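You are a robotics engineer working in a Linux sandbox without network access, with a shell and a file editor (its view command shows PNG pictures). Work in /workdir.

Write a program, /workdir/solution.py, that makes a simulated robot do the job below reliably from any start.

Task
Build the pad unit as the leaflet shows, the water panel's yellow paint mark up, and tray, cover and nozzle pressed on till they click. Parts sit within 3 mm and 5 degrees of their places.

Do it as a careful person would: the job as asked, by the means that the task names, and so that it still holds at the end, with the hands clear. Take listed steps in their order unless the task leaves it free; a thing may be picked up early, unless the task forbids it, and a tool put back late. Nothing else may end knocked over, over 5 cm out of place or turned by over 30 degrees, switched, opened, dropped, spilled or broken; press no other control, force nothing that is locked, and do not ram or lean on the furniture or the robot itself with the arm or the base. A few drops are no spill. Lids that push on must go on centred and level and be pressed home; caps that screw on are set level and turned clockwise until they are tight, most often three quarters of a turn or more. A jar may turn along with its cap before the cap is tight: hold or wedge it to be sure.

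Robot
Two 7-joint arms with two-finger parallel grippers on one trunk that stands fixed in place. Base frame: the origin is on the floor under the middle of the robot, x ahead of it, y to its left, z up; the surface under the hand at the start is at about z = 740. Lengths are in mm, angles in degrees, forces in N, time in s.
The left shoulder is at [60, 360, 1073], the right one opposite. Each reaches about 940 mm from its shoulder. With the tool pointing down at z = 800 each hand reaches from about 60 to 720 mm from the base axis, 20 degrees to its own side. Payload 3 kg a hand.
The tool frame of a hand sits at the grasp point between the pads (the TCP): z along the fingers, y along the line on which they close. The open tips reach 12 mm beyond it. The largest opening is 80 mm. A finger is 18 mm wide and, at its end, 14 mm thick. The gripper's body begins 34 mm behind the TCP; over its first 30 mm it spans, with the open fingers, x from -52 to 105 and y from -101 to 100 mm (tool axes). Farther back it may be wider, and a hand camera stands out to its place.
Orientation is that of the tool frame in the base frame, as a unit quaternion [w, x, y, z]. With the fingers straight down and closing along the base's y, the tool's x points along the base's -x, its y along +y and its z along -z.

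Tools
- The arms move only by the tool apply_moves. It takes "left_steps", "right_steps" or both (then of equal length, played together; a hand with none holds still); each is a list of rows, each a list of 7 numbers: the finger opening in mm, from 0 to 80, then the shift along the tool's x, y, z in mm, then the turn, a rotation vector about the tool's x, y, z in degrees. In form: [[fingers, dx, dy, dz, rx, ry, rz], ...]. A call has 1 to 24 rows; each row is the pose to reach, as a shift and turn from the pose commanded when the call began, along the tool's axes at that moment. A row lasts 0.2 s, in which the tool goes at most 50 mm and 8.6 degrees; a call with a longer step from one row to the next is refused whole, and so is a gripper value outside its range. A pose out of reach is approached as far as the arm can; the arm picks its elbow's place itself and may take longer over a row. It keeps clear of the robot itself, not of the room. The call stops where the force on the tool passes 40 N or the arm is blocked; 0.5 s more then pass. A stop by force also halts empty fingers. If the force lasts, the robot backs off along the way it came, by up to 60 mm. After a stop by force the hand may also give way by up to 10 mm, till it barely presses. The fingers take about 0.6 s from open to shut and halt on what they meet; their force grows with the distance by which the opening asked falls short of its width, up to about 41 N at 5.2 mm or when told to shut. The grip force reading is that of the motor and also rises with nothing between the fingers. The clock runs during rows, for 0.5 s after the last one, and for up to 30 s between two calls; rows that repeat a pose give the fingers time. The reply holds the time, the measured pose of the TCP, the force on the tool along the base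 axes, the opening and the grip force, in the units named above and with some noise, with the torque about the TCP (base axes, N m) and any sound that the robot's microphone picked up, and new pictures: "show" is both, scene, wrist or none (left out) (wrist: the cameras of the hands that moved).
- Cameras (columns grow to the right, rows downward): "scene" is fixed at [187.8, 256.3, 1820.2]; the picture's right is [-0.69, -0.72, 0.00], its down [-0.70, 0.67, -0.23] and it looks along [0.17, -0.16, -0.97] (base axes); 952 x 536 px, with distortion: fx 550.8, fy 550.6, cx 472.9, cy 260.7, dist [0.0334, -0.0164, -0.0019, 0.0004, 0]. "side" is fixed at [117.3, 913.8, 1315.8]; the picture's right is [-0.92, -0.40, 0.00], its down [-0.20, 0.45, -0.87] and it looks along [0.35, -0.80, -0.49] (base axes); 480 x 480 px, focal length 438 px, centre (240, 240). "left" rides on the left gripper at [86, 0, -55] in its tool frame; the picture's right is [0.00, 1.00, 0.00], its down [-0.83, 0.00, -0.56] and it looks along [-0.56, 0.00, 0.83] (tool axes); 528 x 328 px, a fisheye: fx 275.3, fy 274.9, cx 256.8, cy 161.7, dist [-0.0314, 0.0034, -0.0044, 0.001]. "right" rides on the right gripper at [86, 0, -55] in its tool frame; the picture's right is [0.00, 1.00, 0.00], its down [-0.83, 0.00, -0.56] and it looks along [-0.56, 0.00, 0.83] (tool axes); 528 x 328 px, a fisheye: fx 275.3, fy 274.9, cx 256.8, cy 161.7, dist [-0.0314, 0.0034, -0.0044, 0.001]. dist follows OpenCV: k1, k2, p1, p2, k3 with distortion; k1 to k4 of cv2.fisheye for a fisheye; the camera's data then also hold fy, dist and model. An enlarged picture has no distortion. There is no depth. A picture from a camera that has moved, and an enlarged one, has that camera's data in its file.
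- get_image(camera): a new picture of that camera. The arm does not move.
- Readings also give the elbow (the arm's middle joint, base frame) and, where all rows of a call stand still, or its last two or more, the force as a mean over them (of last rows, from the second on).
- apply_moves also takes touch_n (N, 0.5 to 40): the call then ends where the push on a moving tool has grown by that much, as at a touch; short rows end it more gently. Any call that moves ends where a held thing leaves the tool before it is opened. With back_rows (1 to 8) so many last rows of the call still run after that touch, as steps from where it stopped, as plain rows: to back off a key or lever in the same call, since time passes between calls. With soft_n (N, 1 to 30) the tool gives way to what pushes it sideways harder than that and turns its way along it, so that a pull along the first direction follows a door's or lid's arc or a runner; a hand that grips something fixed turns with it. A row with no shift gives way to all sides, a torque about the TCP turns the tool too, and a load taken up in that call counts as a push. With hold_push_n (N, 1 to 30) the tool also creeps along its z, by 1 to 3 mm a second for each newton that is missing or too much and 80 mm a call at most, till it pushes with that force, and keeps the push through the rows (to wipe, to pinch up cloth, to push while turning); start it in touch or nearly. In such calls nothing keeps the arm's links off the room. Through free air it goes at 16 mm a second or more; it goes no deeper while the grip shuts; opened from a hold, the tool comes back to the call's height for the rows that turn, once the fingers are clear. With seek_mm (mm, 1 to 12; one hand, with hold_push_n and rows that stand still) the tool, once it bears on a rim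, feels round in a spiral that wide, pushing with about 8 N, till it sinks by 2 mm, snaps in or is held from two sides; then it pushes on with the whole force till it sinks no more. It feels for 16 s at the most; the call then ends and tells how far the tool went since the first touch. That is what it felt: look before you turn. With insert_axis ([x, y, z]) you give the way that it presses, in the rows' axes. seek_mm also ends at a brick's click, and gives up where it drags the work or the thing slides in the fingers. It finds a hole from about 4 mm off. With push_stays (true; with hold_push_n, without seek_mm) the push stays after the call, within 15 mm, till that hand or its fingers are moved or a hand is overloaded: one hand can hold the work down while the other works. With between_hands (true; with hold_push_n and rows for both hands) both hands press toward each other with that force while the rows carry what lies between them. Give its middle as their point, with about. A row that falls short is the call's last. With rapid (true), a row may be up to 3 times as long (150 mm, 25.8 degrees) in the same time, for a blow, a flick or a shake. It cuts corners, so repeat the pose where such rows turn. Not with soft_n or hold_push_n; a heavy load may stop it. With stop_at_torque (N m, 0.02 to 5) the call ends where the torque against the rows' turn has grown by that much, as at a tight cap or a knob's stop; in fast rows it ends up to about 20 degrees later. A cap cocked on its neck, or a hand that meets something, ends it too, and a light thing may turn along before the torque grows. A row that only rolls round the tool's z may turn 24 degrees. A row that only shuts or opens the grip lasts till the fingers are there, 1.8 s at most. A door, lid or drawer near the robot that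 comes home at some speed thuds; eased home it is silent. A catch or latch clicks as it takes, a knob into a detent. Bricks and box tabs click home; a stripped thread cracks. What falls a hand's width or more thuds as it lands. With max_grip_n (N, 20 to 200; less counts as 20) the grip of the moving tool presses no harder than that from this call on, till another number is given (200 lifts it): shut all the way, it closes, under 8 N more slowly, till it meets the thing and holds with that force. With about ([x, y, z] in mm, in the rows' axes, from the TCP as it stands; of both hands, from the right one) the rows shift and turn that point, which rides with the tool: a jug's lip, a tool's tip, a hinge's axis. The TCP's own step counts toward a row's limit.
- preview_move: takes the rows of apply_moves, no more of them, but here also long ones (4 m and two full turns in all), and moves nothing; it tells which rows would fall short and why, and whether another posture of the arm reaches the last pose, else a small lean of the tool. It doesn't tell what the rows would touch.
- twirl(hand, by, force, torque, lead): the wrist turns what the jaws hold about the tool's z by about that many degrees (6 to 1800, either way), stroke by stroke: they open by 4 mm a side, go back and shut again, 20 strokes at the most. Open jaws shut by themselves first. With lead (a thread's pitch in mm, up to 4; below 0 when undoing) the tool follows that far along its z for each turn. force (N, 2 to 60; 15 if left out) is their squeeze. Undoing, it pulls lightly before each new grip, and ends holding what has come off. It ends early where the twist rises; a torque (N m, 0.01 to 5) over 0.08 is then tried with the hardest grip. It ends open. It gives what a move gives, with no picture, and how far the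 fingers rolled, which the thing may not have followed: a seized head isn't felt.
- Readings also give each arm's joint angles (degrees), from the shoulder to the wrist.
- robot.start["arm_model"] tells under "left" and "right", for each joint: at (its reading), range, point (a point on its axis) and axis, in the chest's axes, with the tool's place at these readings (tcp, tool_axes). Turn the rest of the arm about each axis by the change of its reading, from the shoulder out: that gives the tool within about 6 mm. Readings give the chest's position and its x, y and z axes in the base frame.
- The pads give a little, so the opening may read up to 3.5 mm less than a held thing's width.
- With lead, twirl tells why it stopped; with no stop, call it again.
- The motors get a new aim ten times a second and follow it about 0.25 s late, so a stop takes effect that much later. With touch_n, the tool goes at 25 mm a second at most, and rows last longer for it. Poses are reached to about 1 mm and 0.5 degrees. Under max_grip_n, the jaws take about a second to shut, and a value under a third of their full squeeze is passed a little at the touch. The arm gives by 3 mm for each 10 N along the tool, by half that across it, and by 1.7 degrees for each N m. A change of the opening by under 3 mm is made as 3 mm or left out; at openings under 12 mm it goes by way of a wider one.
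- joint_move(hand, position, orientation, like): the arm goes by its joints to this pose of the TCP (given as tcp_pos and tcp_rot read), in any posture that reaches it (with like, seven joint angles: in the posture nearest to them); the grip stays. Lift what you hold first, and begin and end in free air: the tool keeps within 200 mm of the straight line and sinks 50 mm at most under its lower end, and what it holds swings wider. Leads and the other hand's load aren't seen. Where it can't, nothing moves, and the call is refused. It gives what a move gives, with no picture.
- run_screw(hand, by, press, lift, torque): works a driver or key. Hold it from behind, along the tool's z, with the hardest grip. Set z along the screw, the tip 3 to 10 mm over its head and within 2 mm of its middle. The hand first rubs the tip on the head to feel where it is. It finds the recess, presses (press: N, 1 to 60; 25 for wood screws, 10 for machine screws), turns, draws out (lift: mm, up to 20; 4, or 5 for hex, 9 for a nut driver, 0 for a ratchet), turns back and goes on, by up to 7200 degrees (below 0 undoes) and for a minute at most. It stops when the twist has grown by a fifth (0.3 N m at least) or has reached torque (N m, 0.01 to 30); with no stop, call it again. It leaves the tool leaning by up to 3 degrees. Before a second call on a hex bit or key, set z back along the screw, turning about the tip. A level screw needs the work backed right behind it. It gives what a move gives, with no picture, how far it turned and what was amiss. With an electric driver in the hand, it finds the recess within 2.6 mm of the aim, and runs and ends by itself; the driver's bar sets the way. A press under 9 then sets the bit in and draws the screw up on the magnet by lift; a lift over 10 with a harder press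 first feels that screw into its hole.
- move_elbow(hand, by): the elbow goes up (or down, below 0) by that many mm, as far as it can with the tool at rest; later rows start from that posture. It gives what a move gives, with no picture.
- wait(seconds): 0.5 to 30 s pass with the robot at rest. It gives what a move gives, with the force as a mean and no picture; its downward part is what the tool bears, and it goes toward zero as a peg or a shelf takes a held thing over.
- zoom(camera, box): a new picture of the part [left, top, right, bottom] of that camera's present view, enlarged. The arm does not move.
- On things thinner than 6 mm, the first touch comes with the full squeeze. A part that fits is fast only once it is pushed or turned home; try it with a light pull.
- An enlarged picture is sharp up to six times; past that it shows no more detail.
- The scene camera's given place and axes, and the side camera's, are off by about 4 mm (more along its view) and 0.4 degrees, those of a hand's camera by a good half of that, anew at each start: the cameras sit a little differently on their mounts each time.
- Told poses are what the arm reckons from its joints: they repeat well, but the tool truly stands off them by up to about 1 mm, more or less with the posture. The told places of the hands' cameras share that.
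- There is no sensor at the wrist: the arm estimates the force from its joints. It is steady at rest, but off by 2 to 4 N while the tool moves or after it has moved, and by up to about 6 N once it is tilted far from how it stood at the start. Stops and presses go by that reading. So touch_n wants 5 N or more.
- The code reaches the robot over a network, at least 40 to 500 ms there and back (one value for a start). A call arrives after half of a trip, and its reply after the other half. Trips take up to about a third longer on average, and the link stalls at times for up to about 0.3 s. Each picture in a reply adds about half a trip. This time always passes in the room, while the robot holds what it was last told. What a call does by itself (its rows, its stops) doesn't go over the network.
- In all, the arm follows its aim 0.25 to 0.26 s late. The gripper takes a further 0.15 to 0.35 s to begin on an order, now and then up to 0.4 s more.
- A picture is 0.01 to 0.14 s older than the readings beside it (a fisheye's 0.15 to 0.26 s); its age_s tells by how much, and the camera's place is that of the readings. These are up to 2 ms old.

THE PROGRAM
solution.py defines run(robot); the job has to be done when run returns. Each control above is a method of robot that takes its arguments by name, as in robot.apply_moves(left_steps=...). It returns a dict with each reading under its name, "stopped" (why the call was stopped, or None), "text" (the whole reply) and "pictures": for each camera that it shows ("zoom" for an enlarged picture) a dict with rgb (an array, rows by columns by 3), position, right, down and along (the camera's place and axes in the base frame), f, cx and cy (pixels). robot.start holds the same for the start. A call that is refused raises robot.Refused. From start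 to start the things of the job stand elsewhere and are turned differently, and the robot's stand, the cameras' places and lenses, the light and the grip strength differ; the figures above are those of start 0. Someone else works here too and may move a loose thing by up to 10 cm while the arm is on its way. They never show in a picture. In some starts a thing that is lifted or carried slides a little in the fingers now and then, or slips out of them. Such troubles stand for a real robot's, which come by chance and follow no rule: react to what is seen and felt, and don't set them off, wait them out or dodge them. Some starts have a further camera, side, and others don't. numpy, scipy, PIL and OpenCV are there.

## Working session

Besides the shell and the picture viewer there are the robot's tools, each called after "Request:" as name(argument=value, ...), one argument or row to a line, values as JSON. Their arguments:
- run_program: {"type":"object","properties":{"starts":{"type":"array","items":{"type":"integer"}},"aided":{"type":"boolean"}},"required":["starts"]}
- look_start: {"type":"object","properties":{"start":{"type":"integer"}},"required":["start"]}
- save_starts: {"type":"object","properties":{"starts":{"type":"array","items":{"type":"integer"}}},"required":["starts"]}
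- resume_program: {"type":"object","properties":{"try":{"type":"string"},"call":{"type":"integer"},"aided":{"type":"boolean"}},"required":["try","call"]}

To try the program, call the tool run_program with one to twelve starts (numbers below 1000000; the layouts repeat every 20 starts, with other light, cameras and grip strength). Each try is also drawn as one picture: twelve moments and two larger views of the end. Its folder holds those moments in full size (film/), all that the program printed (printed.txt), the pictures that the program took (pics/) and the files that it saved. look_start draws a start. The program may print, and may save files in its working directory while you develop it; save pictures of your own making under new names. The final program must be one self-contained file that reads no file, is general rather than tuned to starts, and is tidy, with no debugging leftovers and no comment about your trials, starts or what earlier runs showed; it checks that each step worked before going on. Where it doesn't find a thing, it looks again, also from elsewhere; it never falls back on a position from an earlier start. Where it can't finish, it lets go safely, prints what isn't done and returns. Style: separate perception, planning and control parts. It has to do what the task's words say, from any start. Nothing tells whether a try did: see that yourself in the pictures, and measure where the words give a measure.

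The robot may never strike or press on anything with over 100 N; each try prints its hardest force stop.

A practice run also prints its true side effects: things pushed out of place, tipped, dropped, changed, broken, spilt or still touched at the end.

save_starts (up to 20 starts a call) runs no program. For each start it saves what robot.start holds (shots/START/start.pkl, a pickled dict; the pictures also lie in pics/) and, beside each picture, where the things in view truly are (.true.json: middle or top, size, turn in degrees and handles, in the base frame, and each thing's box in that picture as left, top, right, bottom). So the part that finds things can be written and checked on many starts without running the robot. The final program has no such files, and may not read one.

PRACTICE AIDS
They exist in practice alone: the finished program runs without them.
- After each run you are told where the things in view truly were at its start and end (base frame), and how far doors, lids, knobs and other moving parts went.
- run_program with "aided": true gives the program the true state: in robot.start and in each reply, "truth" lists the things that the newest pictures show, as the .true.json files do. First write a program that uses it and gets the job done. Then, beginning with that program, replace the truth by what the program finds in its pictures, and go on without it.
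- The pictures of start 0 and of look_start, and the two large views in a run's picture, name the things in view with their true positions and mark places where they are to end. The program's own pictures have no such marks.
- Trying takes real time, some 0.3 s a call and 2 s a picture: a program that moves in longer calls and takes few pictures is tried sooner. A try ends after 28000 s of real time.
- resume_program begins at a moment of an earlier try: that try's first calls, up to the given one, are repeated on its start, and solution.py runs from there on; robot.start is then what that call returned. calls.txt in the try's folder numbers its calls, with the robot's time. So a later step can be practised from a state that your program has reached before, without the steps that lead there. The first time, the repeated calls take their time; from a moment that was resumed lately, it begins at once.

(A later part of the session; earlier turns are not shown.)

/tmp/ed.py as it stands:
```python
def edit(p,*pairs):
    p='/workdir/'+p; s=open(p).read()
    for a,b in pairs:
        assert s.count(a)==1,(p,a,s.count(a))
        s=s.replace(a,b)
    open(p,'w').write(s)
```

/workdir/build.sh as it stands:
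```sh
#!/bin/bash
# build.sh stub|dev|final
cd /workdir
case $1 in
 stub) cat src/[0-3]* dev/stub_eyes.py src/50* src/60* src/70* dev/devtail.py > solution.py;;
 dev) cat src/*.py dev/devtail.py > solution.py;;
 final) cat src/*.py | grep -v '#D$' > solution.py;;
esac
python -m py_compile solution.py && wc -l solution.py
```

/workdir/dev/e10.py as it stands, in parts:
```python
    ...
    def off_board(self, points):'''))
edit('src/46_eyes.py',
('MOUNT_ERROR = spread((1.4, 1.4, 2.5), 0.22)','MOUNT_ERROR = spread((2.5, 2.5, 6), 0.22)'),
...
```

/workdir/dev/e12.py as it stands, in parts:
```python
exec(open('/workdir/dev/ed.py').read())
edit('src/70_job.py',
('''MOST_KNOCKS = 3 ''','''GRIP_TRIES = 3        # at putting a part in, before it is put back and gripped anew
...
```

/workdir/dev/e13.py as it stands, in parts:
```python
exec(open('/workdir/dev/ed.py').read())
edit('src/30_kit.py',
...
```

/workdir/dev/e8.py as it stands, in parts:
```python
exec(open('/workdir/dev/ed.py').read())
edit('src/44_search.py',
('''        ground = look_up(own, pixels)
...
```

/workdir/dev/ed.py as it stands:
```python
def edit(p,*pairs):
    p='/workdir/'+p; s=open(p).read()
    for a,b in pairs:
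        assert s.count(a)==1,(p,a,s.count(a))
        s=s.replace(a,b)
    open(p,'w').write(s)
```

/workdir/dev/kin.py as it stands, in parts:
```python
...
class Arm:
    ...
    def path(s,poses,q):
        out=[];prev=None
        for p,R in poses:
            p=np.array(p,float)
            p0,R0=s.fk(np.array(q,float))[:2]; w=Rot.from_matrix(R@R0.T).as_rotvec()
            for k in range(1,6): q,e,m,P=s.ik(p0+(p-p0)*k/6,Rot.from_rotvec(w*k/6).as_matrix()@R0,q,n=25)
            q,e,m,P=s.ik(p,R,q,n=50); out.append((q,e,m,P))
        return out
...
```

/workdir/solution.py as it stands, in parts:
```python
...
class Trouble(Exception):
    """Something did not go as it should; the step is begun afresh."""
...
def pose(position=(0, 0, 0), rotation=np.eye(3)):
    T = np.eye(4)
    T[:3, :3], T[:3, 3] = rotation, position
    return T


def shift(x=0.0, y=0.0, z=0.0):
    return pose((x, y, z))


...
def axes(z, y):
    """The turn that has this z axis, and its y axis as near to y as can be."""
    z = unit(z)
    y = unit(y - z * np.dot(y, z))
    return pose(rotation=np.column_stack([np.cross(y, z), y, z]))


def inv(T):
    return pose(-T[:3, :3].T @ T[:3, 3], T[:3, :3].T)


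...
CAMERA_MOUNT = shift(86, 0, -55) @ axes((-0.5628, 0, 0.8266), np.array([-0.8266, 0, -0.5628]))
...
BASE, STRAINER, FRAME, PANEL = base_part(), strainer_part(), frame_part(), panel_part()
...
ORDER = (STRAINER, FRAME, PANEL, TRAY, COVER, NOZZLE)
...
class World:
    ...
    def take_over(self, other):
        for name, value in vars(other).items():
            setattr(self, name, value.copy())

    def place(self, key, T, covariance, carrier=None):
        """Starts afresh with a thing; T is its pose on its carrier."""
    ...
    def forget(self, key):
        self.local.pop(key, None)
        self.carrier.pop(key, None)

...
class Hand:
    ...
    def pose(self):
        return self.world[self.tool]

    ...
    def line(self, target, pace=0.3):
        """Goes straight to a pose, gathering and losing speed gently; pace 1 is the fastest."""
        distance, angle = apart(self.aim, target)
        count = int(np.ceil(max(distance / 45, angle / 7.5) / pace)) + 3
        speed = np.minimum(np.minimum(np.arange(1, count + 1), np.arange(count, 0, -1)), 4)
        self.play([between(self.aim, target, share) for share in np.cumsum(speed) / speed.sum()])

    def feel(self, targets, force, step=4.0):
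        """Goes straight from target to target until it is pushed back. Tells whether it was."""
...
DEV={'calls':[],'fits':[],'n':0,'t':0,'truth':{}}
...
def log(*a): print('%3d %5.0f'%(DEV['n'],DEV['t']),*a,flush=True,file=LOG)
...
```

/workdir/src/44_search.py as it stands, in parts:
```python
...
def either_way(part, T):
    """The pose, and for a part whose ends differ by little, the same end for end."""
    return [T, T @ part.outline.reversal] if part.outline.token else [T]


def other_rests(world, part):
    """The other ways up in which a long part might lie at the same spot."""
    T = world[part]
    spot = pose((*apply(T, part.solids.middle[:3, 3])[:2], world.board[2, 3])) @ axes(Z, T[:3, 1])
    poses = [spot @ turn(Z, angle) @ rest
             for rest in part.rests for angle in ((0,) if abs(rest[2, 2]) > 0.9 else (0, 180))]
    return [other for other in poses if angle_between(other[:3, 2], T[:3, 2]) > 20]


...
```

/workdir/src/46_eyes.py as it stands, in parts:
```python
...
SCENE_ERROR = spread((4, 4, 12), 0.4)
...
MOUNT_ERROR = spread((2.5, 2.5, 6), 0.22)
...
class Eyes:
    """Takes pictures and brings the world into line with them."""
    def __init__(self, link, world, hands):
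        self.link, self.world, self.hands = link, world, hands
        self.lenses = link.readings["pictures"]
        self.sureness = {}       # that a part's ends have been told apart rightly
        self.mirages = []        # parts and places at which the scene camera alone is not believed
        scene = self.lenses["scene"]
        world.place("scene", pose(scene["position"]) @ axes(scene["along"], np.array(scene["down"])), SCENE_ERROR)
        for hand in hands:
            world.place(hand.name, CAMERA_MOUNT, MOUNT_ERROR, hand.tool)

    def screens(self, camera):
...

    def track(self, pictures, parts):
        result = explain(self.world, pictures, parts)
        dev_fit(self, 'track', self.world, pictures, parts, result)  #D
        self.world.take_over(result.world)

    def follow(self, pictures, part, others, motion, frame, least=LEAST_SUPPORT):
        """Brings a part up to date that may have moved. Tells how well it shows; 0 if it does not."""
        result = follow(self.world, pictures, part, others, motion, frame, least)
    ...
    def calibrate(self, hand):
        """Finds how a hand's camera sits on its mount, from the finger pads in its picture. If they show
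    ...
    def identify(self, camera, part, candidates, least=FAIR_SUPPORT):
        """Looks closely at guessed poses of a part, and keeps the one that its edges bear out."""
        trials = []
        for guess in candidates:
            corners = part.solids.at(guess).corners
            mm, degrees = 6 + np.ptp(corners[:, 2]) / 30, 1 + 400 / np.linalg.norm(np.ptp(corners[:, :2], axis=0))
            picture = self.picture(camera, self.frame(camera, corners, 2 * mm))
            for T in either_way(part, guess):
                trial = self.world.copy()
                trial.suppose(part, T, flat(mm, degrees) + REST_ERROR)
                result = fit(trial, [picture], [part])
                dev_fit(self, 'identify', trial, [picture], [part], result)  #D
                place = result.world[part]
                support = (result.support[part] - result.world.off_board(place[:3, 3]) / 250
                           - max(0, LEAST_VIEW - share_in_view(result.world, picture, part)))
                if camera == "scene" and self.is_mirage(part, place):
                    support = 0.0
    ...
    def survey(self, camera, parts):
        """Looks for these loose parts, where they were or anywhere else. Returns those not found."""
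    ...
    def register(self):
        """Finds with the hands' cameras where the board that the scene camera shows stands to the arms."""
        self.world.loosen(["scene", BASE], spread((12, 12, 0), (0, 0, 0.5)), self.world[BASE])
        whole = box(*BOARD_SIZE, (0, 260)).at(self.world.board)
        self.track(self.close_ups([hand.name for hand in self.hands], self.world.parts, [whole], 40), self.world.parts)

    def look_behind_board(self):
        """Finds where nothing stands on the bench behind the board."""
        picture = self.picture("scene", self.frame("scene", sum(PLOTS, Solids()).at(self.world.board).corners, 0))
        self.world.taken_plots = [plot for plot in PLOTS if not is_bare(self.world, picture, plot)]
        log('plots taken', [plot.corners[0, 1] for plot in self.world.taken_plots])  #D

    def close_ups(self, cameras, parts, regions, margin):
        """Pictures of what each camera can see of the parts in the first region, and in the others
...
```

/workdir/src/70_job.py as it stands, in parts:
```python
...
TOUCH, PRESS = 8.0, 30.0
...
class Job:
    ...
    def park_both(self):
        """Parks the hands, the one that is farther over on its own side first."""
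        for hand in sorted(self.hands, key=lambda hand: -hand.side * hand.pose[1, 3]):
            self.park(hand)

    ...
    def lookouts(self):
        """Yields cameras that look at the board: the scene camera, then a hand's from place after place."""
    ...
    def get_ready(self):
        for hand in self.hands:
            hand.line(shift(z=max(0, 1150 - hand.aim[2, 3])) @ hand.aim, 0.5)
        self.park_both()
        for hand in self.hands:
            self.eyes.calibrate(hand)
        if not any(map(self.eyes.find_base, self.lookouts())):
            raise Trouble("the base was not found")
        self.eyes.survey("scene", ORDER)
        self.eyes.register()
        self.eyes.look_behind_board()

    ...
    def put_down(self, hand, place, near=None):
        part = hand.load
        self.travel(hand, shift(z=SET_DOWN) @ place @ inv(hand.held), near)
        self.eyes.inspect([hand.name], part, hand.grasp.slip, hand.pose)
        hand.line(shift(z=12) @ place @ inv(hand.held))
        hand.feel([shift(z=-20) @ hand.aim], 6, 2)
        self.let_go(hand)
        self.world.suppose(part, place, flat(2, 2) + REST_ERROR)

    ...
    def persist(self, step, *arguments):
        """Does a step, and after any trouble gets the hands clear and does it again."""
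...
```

View /workdir/v/m.png

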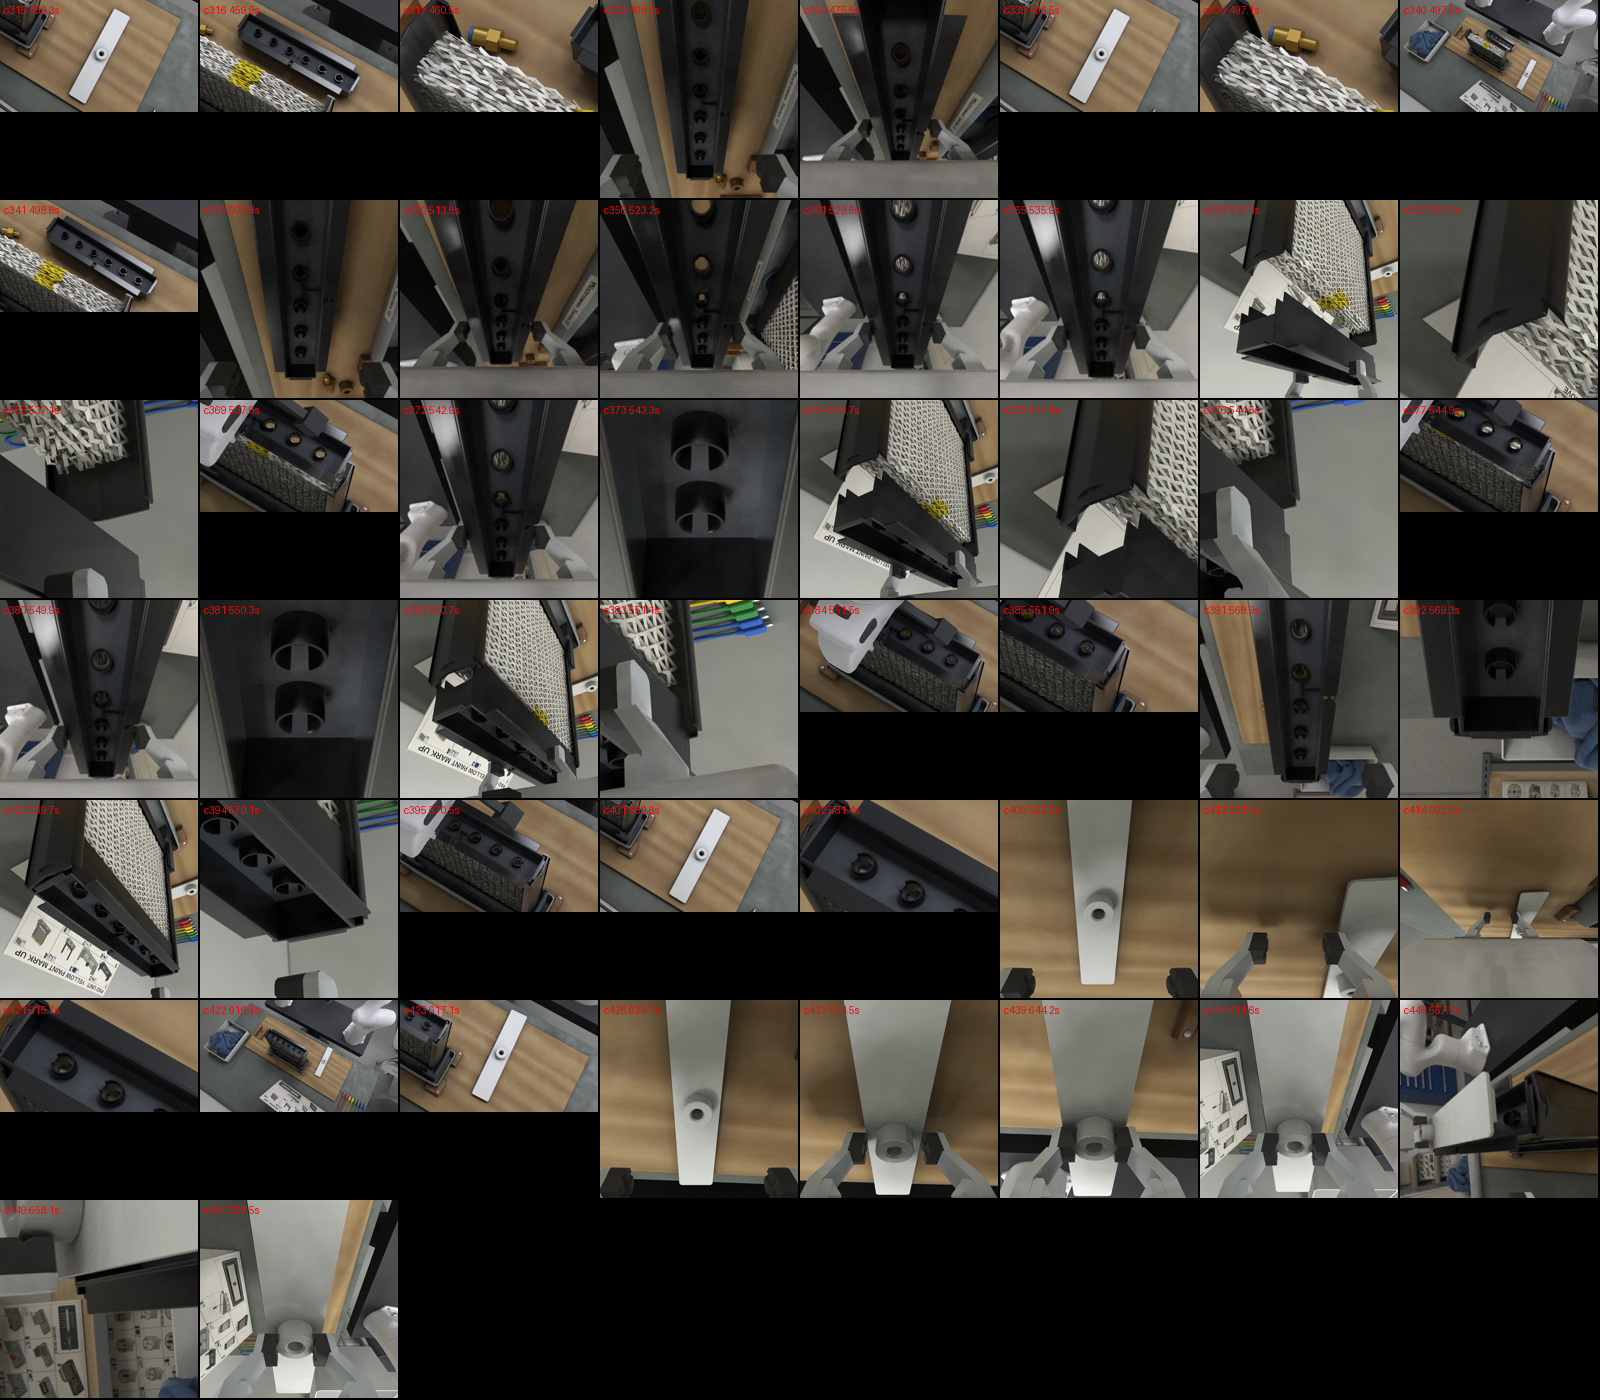

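```bash
cd /workdir && python - <<'EOF'
import glob,os,json,numpy as np
from PIL import Image, ImageDraw
run='053_start174'
calls=[l.split() for l in open(f'runs/{run}/calls.txt') if l.split()[-1]=='zoom']
fs=sorted(glob.glob(f'runs/{run}/pics/*_zoom.png'),key=lambda f:int(os.path.basename(f).split('_')[0]))
M={int(c[0]):f for c,f in zip(calls[-len(fs):],fs)}
W=Image.new('RGB',(1500,1000))
for i,n in enumerate((47,56,106,110,113,135)):
    im=Image.open(M[n]).convert('RGB'); im.thumbnail((498,498)); im=im.point(lambda v:255*(v/255)**.6); ImageDraw.Draw(im).text((4,4),f'c{n}',fill=(255,0,0)); W.paste(im,(i%3*500,i//3*500))
    j=json.load(open(M[n][:-4]+'.json')); print(n,np.round(j['position'],1),np.round(j['right'],3),np.round(j['along'],3))
W.save('v/m.png')
EOF
```

```text
47 [ 417.2 -185.1  911. ] [-0.116  0.993  0.   ] [ 0.558  0.065 -0.828]
56 [ 417.5 -184.   910.6] [-0.116  0.993  0.   ] [ 0.557  0.065 -0.828]
106 [ 419.2 -183.8  892.5] [-0.12   0.993 -0.012] [ 0.542  0.055 -0.838]
110 [ 433.  -116.6 1851.6] [0.998 0.064 0.   ] [-0.01   0.149 -0.989]
113 [ 419.  -183.5  892.7] [-0.114  0.993 -0.009] [ 0.542  0.055 -0.838]
135 [ 415.6 -158.9  910.5] [0.341 0.94  0.002] [ 0.53  -0.19  -0.826]
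```

View /workdir/v/m.png

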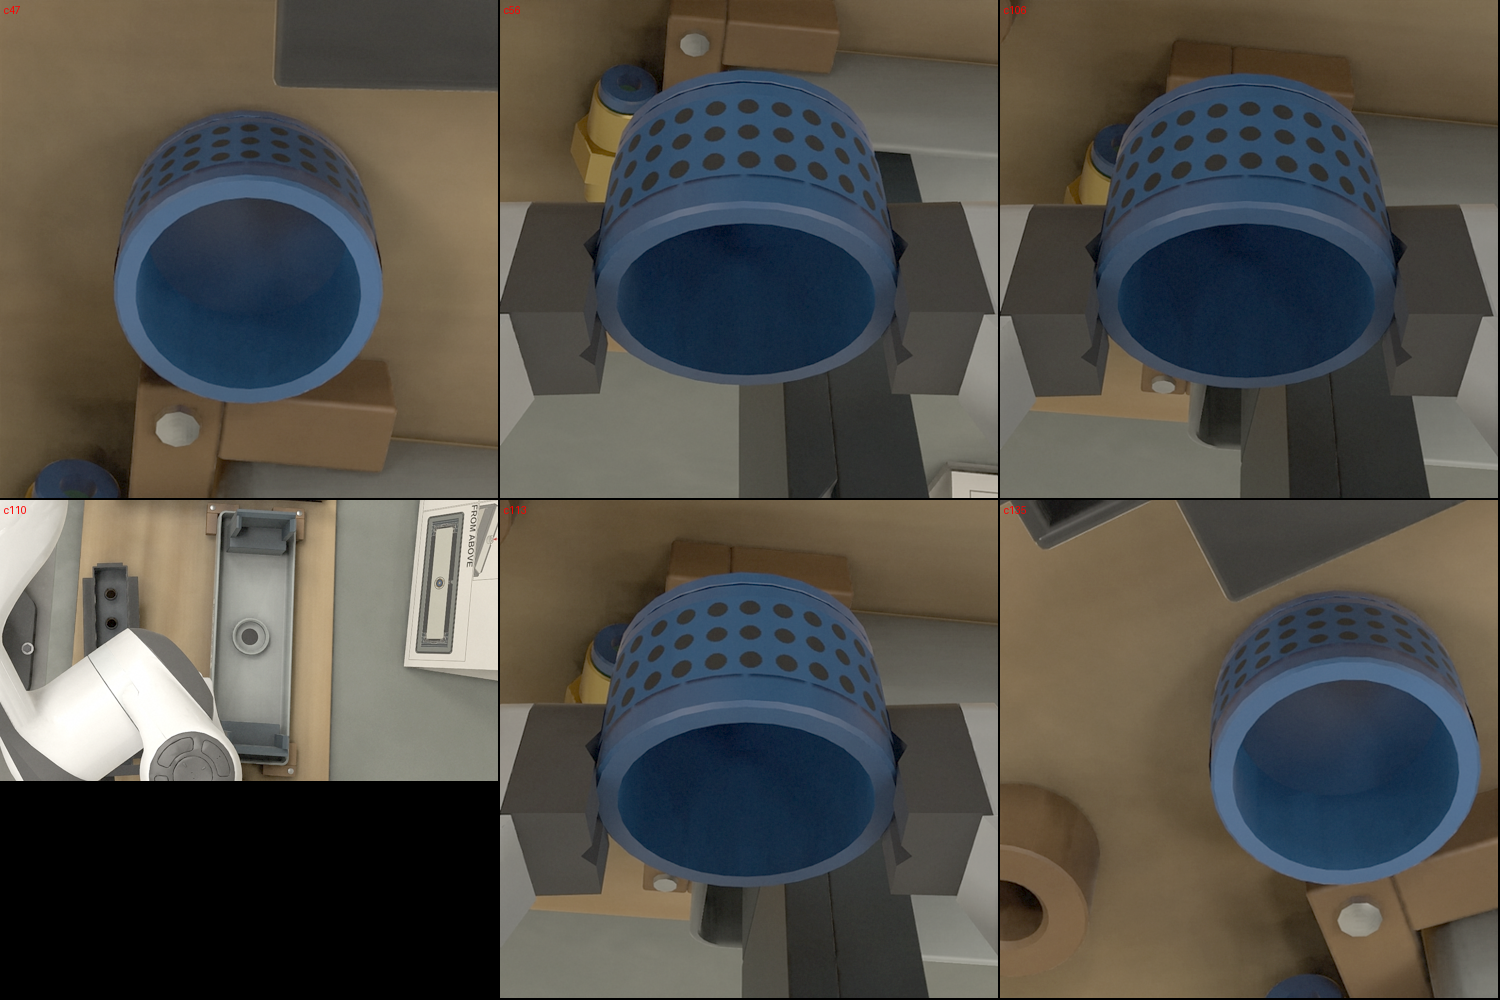

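```bash
cd /workdir && cat > dev/e14.py <<'EOF'
exec(open('/workdir/dev/ed.py').read())
edit('src/44_search.py',
('''def other_rests(world, part):''','''def variants(part, T):
    """The poses from which a guessed one is fitted. The base gets several, as its ends have many like edges."""
    return [T @ shift(y=way) for way in (0, -7, 7)] if part is BASE else either_way(part, T)


def other_rests(world, part):'''))
edit('src/46_eyes.py',
('''        scene = self.lenses["scene"]
        world.place("scene", pose(scene["position"]) @ axes(scene["along"], np.array(scene["down"])), SCENE_ERROR)
        for hand in hands:
            world.place(hand.name, CAMERA_MOUNT, MOUNT_ERROR, hand.tool)
''','''
    def start_afresh(self):
        """Forgets the parts and what has been learnt of the cameras, and calibrates those of the hands."""
        for part in self.world.parts:
            self.world.forget(part)
        scene = self.lenses["scene"]
        self.world.place("scene", pose(scene["position"]) @ axes(scene["along"], np.array(scene["down"])), SCENE_ERROR)
        for hand in self.hands:
            self.world.place(hand.name, CAMERA_MOUNT, MOUNT_ERROR, hand.tool)
            self.calibrate(hand)
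'''),
('''    def track(self, pictures, parts):
        result''','''    def track(self, pictures, parts):
        """Brings parts up to date that have not moved. Tells how well each shows; 0 if it does not."""
        result'''),
('''        self.world.take_over(result.world)

    def follow(''','''        self.world.take_over(result.world)
        return result.support

    def follow('''),
('''            for T in either_way(part, guess):
                trial''','''            for T in variants(part, guess):
                trial'''),
('''        """Finds with the hands' cameras where the board that the scene camera shows stands to the arms."""
''','''        """Finds with the hands' cameras where the board that the scene camera shows stands to the arms.

        Tells whether they bear out the base's place."""
'''),
('''        self.track(self.close_ups([hand.name for hand in self.hands], self.world.parts, [whole], 40), self.world.parts)
''','''        pictures = self.close_ups([hand.name for hand in self.hands], self.world.parts, [whole], 40)
        return self.track(pictures, self.world.parts)[BASE] > 0
'''))
edit('src/70_job.py',
('''        for hand in self.hands:
            self.eyes.calibrate(hand)
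        if not any(map(self.eyes.find_base, self.lookouts())):
            raise Trouble("the base was not found")
        self.eyes.survey("scene", ORDER)
        self.eyes.register()
        self.eyes.look_behind_board()
''','''        self.eyes.start_afresh()
        for camera in filter(self.eyes.find_base, self.lookouts()):
            self.park_both()
            self.eyes.survey("scene", ORDER)
            if self.eyes.register() or camera != "scene":
                self.eyes.look_behind_board()
                return
            self.eyes.start_afresh()
        raise Trouble("the base was not found")
'''),
('''        hand.line(shift(z=12) @ place @ inv(hand.held))
''','''        hand.feel([shift(z=12) @ place @ inv(hand.held)], 2 * TOUCH)
'''))
EOF
python dev/e14.py && ./build.sh dev && cat >> solution.py <<'EOF'

_reg=Eyes.register
def _register(self):
    ok=_reg(self); DEV['regs']=DEV.get('regs',0)+1; log('register',ok)
    return ok and DEV['regs']>1
Eyes.register=_register
def _short(self):
    self.persist(self.get_ready); self.persist(self.mount,STRAINER); self.park_both()
Job.run=_short
EOF
python -m py_compile solution.py && echo ok
```

```text
2707 solution.py
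ok
```

Request:
run_program(
  starts=[174,162,149,160,157,146],
  aided=true,
)

```text
start 174: the program ran to its end; ended at 100 s after 90 calls; force stops 0; side effects: none; picture: runs/055_start174/film.png
truly, at the start (base frame, mm): drain strainer middle [501.0, -175.0, 764.0], turned 177.0 degrees; short pad frame middle [529.0, 307.0, 780.0], turned -90.0 degrees; small water panel middle [530.0, -330.0, 878.0], turned -33.0 degrees; black water tray middle [414.0, -68.0, 777.0], turned -85.0 degrees; splash cover middle [555.0, 307.0, 765.0], turned 0.0 degrees; feed nozzle middle [574.0, -202.0, 762.0], turned -98.0 degrees; pad leaflet middle [909.0, 162.0, 873.0], turned -95.0 degrees; drain base middle [590.0, -15.0, 804.0], turned -90.0 degrees; blue work t-shirt middle [758.0, -508.0, 788.0], its own corners (two of the hem, then the upper outer ends) [[749.0, -415.0, 749.0], [777.0, -519.0, 746.0], [628.0, -428.0, 756.0], [817.0, -439.0, 745.0]], the middle of its top edge [725.0, -617.0, 749.0], 12% lying open; pad kit board middle [530.0, 30.0, 761.0], turned -90.0 degrees; white laundry tote middle [735.0, -516.0, 777.0], turned -180.0 degrees; red plug middle [624.0, 488.0, 747.0], turned -90.0 degrees
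truly, at the end (base frame, mm): drain strainer middle [589.0, -15.0, 770.0], turned -180.0 degrees; short pad frame middle [530.0, 307.0, 780.0], turned -90.0 degrees; small water panel middle [530.0, -330.0, 878.0], turned -29.0 degrees; black water tray middle [414.0, -68.0, 777.0], turned -85.0 degrees; splash cover middle [555.0, 307.0, 765.0], turned 0.0 degrees; feed nozzle middle [574.0, -202.0, 762.0], turned -98.0 degrees

start 162: the program ran to its end; ended at 148 s after 94 calls; force stops 0; side effects: none; picture: runs/055_start162/film.png
truly, at the start (base frame, mm): drain strainer middle [486.0, -315.0, 764.0], turned 78.0 degrees; short pad frame middle [579.0, 207.0, 780.0], turned -90.0 degrees; small water panel middle [580.0, -430.0, 878.0], turned -37.0 degrees; black water tray middle [448.0, -145.0, 777.0], turned -85.0 degrees; splash cover middle [605.0, 207.0, 765.0], turned 0.0 degrees; feed nozzle middle [565.0, -12.0, 762.0], turned 179.0 degrees; drain base middle [640.0, -115.0, 804.0], turned -90.0 degrees; pad kit board middle [580.0, -70.0, 761.0], turned -90.0 degrees
truly, at the end (base frame, mm): drain strainer middle [640.0, -115.0, 770.0], turned 134.0 degrees; short pad frame middle [579.0, 207.0, 780.0], turned -90.0 degrees; small water panel middle [580.0, -430.0, 878.0], turned -19.0 degrees; black water tray middle [509.0, -145.0, 777.0], turned -93.0 degrees; splash cover middle [605.0, 207.0, 765.0], turned 0.0 degrees; feed nozzle middle [565.0, -12.0, 762.0], turned 179.0 degrees

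start 149: the program ran to its end; ended at 114 s after 99 calls; force stops 0; side effects: none; picture: runs/055_start149/film.png
truly, at the start (base frame, mm): drain strainer middle [468.0, -330.0, 764.0], turned -101.0 degrees; short pad frame middle [429.0, 207.0, 780.0], turned -90.0 degrees; small water panel middle [430.0, -430.0, 878.0], turned -29.0 degrees; black water tray middle [370.0, -82.0, 777.0], turned 95.0 degrees; splash cover middle [455.0, 207.0, 765.0], turned 0.0 degrees; feed nozzle middle [316.0, -275.0, 762.0], turned 12.0 degrees; drain base middle [490.0, -115.0, 804.0], turned -90.0 degrees; pad kit board middle [430.0, -70.0, 761.0], turned -90.0 degrees; pad leaflet middle [800.0, 21.0, 873.0], turned -101.0 degrees
truly, at the end (base frame, mm): drain strainer middle [490.0, -115.0, 770.0], turned -52.0 degrees; short pad frame middle [429.0, 207.0, 780.0], turned -90.0 degrees; small water panel middle [430.0, -430.0, 878.0], turned -27.0 degrees; black water tray middle [370.0, -82.0, 777.0], turned 95.0 degrees; splash cover middle [455.0, 207.0, 765.0], turned 0.0 degrees; feed nozzle middle [316.0, -275.0, 762.0], turned 12.0 degrees

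start 160: the program ran to its end; ended at 106 s after 92 calls; force stops 0; side effects: none; picture: runs/055_start160/film.png
truly, at the start (base frame, mm): drain strainer middle [353.0, -117.0, 764.0], turned -45.0 degrees; short pad frame middle [429.0, 407.0, 780.0], turned -90.0 degrees; small water panel middle [430.0, -230.0, 878.0], turned -30.0 degrees; black water tray middle [323.0, 119.0, 777.0], turned 72.0 degrees; splash cover middle [455.0, 407.0, 765.0], turned 0.0 degrees; feed nozzle middle [475.0, -164.0, 762.0], turned -156.0 degrees; drain base middle [490.0, 85.0, 804.0], turned -90.0 degrees; pad kit board middle [430.0, 130.0, 761.0], turned -90.0 degrees; blue work t-shirt middle [658.0, -408.0, 788.0], its own corners (two of the hem, then the upper outer ends) [[649.0, -315.0, 749.0], [677.0, -419.0, 746.0], [528.0, -328.0, 756.0], [717.0, -339.0, 745.0]], the middle of its top edge [625.0, -517.0, 749.0], 12% lying open
truly, at the end (base frame, mm): drain strainer middle [491.0, 86.0, 770.0], turned -14.0 degrees; short pad frame middle [430.0, 407.0, 780.0], turned -90.0 degrees; small water panel middle [430.0, -230.0, 878.0], turned -24.0 degrees; black water tray middle [323.0, 119.0, 777.0], turned 72.0 degrees; splash cover middle [455.0, 407.0, 765.0], turned 0.0 degrees; feed nozzle middle [475.0, -164.0, 762.0], turned -156.0 degrees

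start 157: the program ran to its end; ended at 148 s after 95 calls; force stops 0; side effects: none; picture: runs/055_start157/film.png
truly, at the start (base frame, mm): drain strainer middle [496.0, -321.0, 764.0], turned -108.0 degrees; short pad frame middle [579.0, 207.0, 780.0], turned -90.0 degrees; small water panel middle [580.0, -430.0, 878.0], turned -32.0 degrees; black water tray middle [475.0, -92.0, 777.0], turned -122.0 degrees; splash cover middle [605.0, 207.0, 765.0], turned 0.0 degrees; feed nozzle middle [617.0, -379.0, 762.0], turned -120.0 degrees; pad leaflet middle [901.0, 147.0, 873.0], turned -89.0 degrees; blue work t-shirt middle [808.0, -608.0, 788.0], its own corners (two of the hem, then the upper outer ends) [[799.0, -514.0, 749.0], [827.0, -618.0, 746.0], [678.0, -527.0, 756.0], [867.0, -539.0, 745.0]], the middle of its top edge [776.0, -717.0, 749.0], 12% lying open; white laundry tote middle [785.0, -616.0, 777.0], turned -180.0 degrees; drain base middle [640.0, -115.0, 804.0], turned -90.0 degrees; pad kit board middle [580.0, -70.0, 761.0], turned -90.0 degrees
truly, at the end (base frame, mm): drain strainer middle [640.0, -115.0, 770.0], turned -48.0 degrees; short pad frame middle [579.0, 207.0, 780.0], turned -90.0 degrees; small water panel middle [580.0, -430.0, 878.0], turned -26.0 degrees; black water tray middle [475.0, -92.0, 777.0], turned -122.0 degrees; splash cover middle [605.0, 207.0, 765.0], turned 0.0 degrees; feed nozzle middle [617.0, -379.0, 762.0], turned -120.0 degrees

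start 146: the program ran to its end; ended at 109 s after 94 calls; force stops 0; side effects: none; picture: runs/055_start146/film.png
truly, at the start (base frame, mm): drain strainer middle [298.0, -209.0, 764.0], turned -23.0 degrees; short pad frame middle [429.0, 357.0, 780.0], turned -90.0 degrees; small water panel middle [430.0, -280.0, 878.0], turned -40.0 degrees; black water tray middle [330.0, 35.0, 777.0], turned -90.0 degrees; splash cover middle [455.0, 357.0, 765.0], turned 0.0 degrees; feed nozzle middle [393.0, -139.0, 762.0], turned 38.0 degrees; pad leaflet middle [725.0, 214.0, 873.0], turned -93.0 degrees; drain base middle [490.0, 35.0, 804.0], turned -90.0 degrees; pad kit board middle [430.0, 80.0, 761.0], turned -90.0 degrees; blue work t-shirt middle [658.0, -458.0, 788.0], its own corners (two of the hem, then the upper outer ends) [[649.0, -365.0, 749.0], [677.0, -469.0, 746.0], [528.0, -378.0, 756.0], [717.0, -389.0, 745.0]], the middle of its top edge [625.0, -567.0, 749.0], 12% lying open; white laundry tote middle [635.0, -466.0, 777.0], turned -180.0 degrees
truly, at the end (base frame, mm): drain strainer middle [490.0, 34.0, 770.0], turned -17.0 degrees; short pad frame middle [430.0, 357.0, 780.0], turned -90.0 degrees; small water panel middle [430.0, -280.0, 878.0], turned -29.0 degrees; black water tray middle [330.0, 35.0, 777.0], turned -90.0 degrees; splash cover middle [455.0, 357.0, 765.0], turned 0.0 degrees; feed nozzle middle [393.0, -139.0, 762.0], turned 38.0 degrees
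```

```bash
cd /workdir && export OMP_NUM_THREADS=1 && ./build.sh final && python dev/unused.py; awk 'length>120' solution.py | head; python -m py_compile solution.py && echo compiled; grep -c "#D\|DEV\|dev_\| log(" solution.py; wc solution.py; diff /tmp/solution_final_053.py solution.py
```

```text
2617 solution.py
undefined set()
compiled
0
  2617  15903 134207 solution.py
1275a1276,1280
> def variants(part, T):
>     """The poses from which a guessed one is fitted. The base gets several, as its ends have many like edges."""
>     return [T @ shift(y=way) for way in (0, -7, 7)] if part is BASE else either_way(part, T)
> 
> 
1316a1322,1326
> 
>     def start_afresh(self):
>         """Forgets the parts and what has been learnt of the cameras, and calibrates those of the hands."""
>         for part in self.world.parts:
>             self.world.forget(part)
1318,1320c1328,1331
<         world.place("scene", pose(scene["position"]) @ axes(scene["along"], np.array(scene["down"])), SCENE_ERROR)
<         for hand in hands:
<             world.place(hand.name, CAMERA_MOUNT, MOUNT_ERROR, hand.tool)
---
>         self.world.place("scene", pose(scene["position"]) @ axes(scene["along"], np.array(scene["down"])), SCENE_ERROR)
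>         for hand in self.hands:
>             self.world.place(hand.name, CAMERA_MOUNT, MOUNT_ERROR, hand.tool)
>             self.calibrate(hand)
1357a1369
>         """Brings parts up to date that have not moved. Tells how well each shows; 0 if it does not."""
1359a1372
>         return result.support
1387c1400
<             for T in either_way(part, guess):
---
>             for T in variants(part, guess):
1469c1482,1484
<         """Finds with the hands' cameras where the board that the scene camera shows stands to the arms."""
---
>         """Finds with the hands' cameras where the board that the scene camera shows stands to the arms.
> 
>         Tells whether they bear out the base's place."""
1472c1487,1488
<         self.track(self.close_ups([hand.name for hand in self.hands], self.world.parts, [whole], 40), self.world.parts)
---
>         pictures = self.close_ups([hand.name for hand in self.hands], self.world.parts, [whole], 40)
>         return self.track(pictures, self.world.parts)[BASE] > 0
2175,2181c2191,2199
<         for hand in self.hands:
<             self.eyes.calibrate(hand)
<         if not any(map(self.eyes.find_base, self.lookouts())):
<             raise Trouble("the base was not found")
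<         self.eyes.survey("scene", ORDER)
<         self.eyes.register()
<         self.eyes.look_behind_board()
---
>         self.eyes.start_afresh()
>         for camera in filter(self.eyes.find_base, self.lookouts()):
>             self.park_both()
>             self.eyes.survey("scene", ORDER)
>             if self.eyes.register() or camera != "scene":
>                 self.eyes.look_behind_board()
>                 return
>             self.eyes.start_afresh()
>         raise Trouble("the base was not found")
2267c2285
<         hand.line(shift(z=12) @ place @ inv(hand.held))
---
>         hand.feel([shift(z=12) @ place @ inv(hand.held)], 2 * TOUCH)
```

```bash
cd /workdir && ls runs | tail -20; for d in runs/055_*; do echo == $d; grep "identify . base\|register\|TROUBLE\|FINAL\|END base" $d/log.txt | head -12; done
```

```text
053_start169
053_start170
053_start171
053_start172
053_start173
053_start174
053_start175
053_start176
053_start177
053_start178
053_start179
053_start180
054_start171
054_start174
055_start146
055_start149
055_start157
055_start160
055_start162
055_start174
== runs/055_start146
  9     8 #2 identify s base 0.78 d6.8/0.1
  9     8 #3 identify s base 0.77 d9.4/0.2
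  9     8 #4 identify s base 0.77 d7.4/0.1
 18     8 register True
 31    33 #17 identify l base 0.83 d25.7/0.1 T-B[ 0.2 -0.3 -0. ] y-90.0 t0
 31    33 #18 identify l base 0.83 d18.8/0.1 T-B[ 0.2 -0.2 -0. ] y-90.0 t0
 31    33 #19 identify l base 0.48 d1.2/0.1 T-B[  0.5 -31.8  -0.1] y-90.0 t0
 43    41 register True
 89   101   > FINAL False strainer off [-0.1 -0.6 -0.2  0.1 -0.1 -0.1] doubt [0.19 0.25 0.19]
 93   108 END base [490.  35. 804.] strainer [  0.  -1. -34.] frame [-60. 322. -24.] panel [ -60. -315.   74.] tray [-160.    0.  -27.] cover [-35. 322. -39.] nozzle [ -97. -174.  -42.]
== runs/055_start149
 10    11 #2 identify s base 0.75 d3.8/0.2
 10    11 #3 identify s base 0.75 d7.9/0.2
 10    11 #4 identify s base 0.75 d3.6/0.2
 19    11 register True
 26    26 #17 identify r base 0.81 d8.0/0.0 T-B[-0.2 -0.2 -0.1] y-90.0 t0
 26    26 #18 identify r base 0.81 d2.1/0.0 T-B[-0.2 -0.1 -0.1] y-90.0 t0
 26    26 #19 identify r base 0.81 d14.8/0.0 T-B[-0.2 -0.3 -0.1] y-90.0 t0
 38    33 register True
 90    98   > FINAL False strainer off [ 0.3  0.  -0.2 -0.2 -0.  -0.1] doubt [0.17 0.23 0.24]
 98   114 END base [ 490. -115.  804.] strainer [  0.   0. -34.] frame [-61. 322. -24.] panel [ -60. -315.   74.] tray [-120.   33.  -27.] cover [-35. 322. -39.] nozzle [-174. -160.  -42.]
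== runs/055_start157
 10    12 #2 identify s base 0.74 d9.4/0.1
 10    12 #3 identify s base 0.74 d12.1/0.2
 10    12 #4 identify s base 0.74 d8.4/0.1
 21    12 register True
 28    36 #19 identify r base 0.65 d1.0/0.1 T-B[ 0.9 -1.  -0. ] y-90.0 t0
 28    36 #20 identify r base 0.65 d5.9/0.1 T-B[ 0.9 -0.9 -0. ] y-90.0 t0
 28    36 #21 identify r base 0.65 d7.9/0.1 T-B[ 0.9 -1.1 -0. ] y-90.0 t0
 29    36 #22 identify r base 0.33 d3.2/0.1 T-B[  2.8 -49.7   0. ] y-90.0 t0
 29    36 #23 identify r base 0.25 d2.4/0.1 T-B[  0.4 -37.7   0. ] y-90.0 t0
 29    36 #24 identify r base 0.31 d4.8/0.0 T-B[  3.  -49.6   0. ] y-90.0 t0
 43    47 register True
 89   135   > FINAL False strainer off [ 0.   0.1 -0.3  0.1 -0.   0.2] doubt [0.32 0.26 0.35]
== runs/055_start160
  9     9 #2 identify s base 0.78 d4.1/0.2
  9     9 #3 identify s base 0.78 d6.1/0.2
  9     9 #4 identify s base 0.78 d7.3/0.3
 18     9 register True
 25    23 #17 identify r base 0.44 d10.0/0.1 T-B[ -0.2 -53.2  -0. ] y-90.0 t0
 25    23 #18 identify r base 0.40 d7.3/0.1 T-B[  0.1 -63.    0. ] y-90.0 t0
 25    23 #19 identify r base 0.44 d16.8/0.1 T-B[ -0.3 -53.3  -0. ] y-90.0 t0
 32    35 #20 identify l base 0.52 d16.9/0.1 T-B[  0.6 -13.3  -0.2] y-90.0 t0
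 32    35 #21 identify l base 0.45 d3.2/0.1 T-B[ -0.3 -25.6  -0.1] y-90.0 t0
 32    35 #22 identify l base 0.44 d2.1/0.1 T-B[ -0.2 -35.9   0. ] y-90.0 t0
 33    35 #23 identify l base 0.82 d17.2/0.1 T-B[ 0.5  1.  -0.1] y-90.0 t0
 33    35 #24 identify l base 0.53 d15.2/0.2 T-B[-0.1  9.9 -0.1] y-90.0 t0
== runs/055_start162
 10    13 #2 identify s base 0.73 d10.3/0.4
 10    13 #3 identify s base 0.73 d14.6/0.4
 10    13 #4 identify s base 0.73 d7.0/0.4
 19    13 register True
 26    36 #17 identify r base 0.66 d3.2/0.1 T-B[0.1 0.4 0. ] y-90.0 t0
 26    36 #18 identify r base 0.66 d5.0/0.1 T-B[0.1 0.5 0. ] y-90.0 t0
 26    36 #19 identify r base 0.65 d9.5/0.1 T-B[0.1 0.2 0. ] y-90.0 t0
 27    36 #20 identify r base 0.34 d7.2/2.4 T-B[  2.7 -47.5   0. ] y-90.0 t0
 27    36 #21 identify r base 0.28 d13.0/4.7 T-B[ -3.8 -33.1   0. ] y-90.0 t0
 27    36 #22 identify r base 0.32 d12.8/2.6 T-B[ -0.5 -47.3   0. ] y-90.0 t0
 39    46 register True
 87   134   > FINAL False strainer off [-0.  -0.6 -0.3 -0.1 -0.   0. ] doubt [0.18 0.24 0.24]
== runs/055_start174
  9     8 #2 identify s base 0.63 d6.7/0.1
  9     8 #3 identify s base 0.81 d4.0/0.2
  9     8 #4 identify s base 0.63 d11.3/0.1
 18     8 register True
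 31    32 #17 identify l base 0.70 d18.5/0.1 T-B[ 0.1 -0.7  0. ] y-90.0 t0
 31    32 #18 identify l base 0.70 d11.6/0.1 T-B[ 0.2 -0.6  0. ] y-90.0 t0
 31    32 #19 identify l base 0.69 d25.3/0.1 T-B[ 0.1 -0.8  0. ] y-90.0 t0
 32    32 #20 identify l base 0.72 d17.2/0.1 T-B[ 0.1 -0.2 -0. ] y-90.0 t0
 32    32 #21 identify l base 0.72 d24.1/0.1 T-B[ 0.1 -0.1 -0. ] y-90.0 t0
 32    32 #22 identify l base 0.72 d10.4/0.1 T-B[ 0.1 -0.3  0. ] y-90.0 t0
 44    39 register True
 86    93   > FINAL False strainer off [-0.3  0.1 -0.1  0.   0.   0.1] doubt [0.21 0.24 0.23]
```

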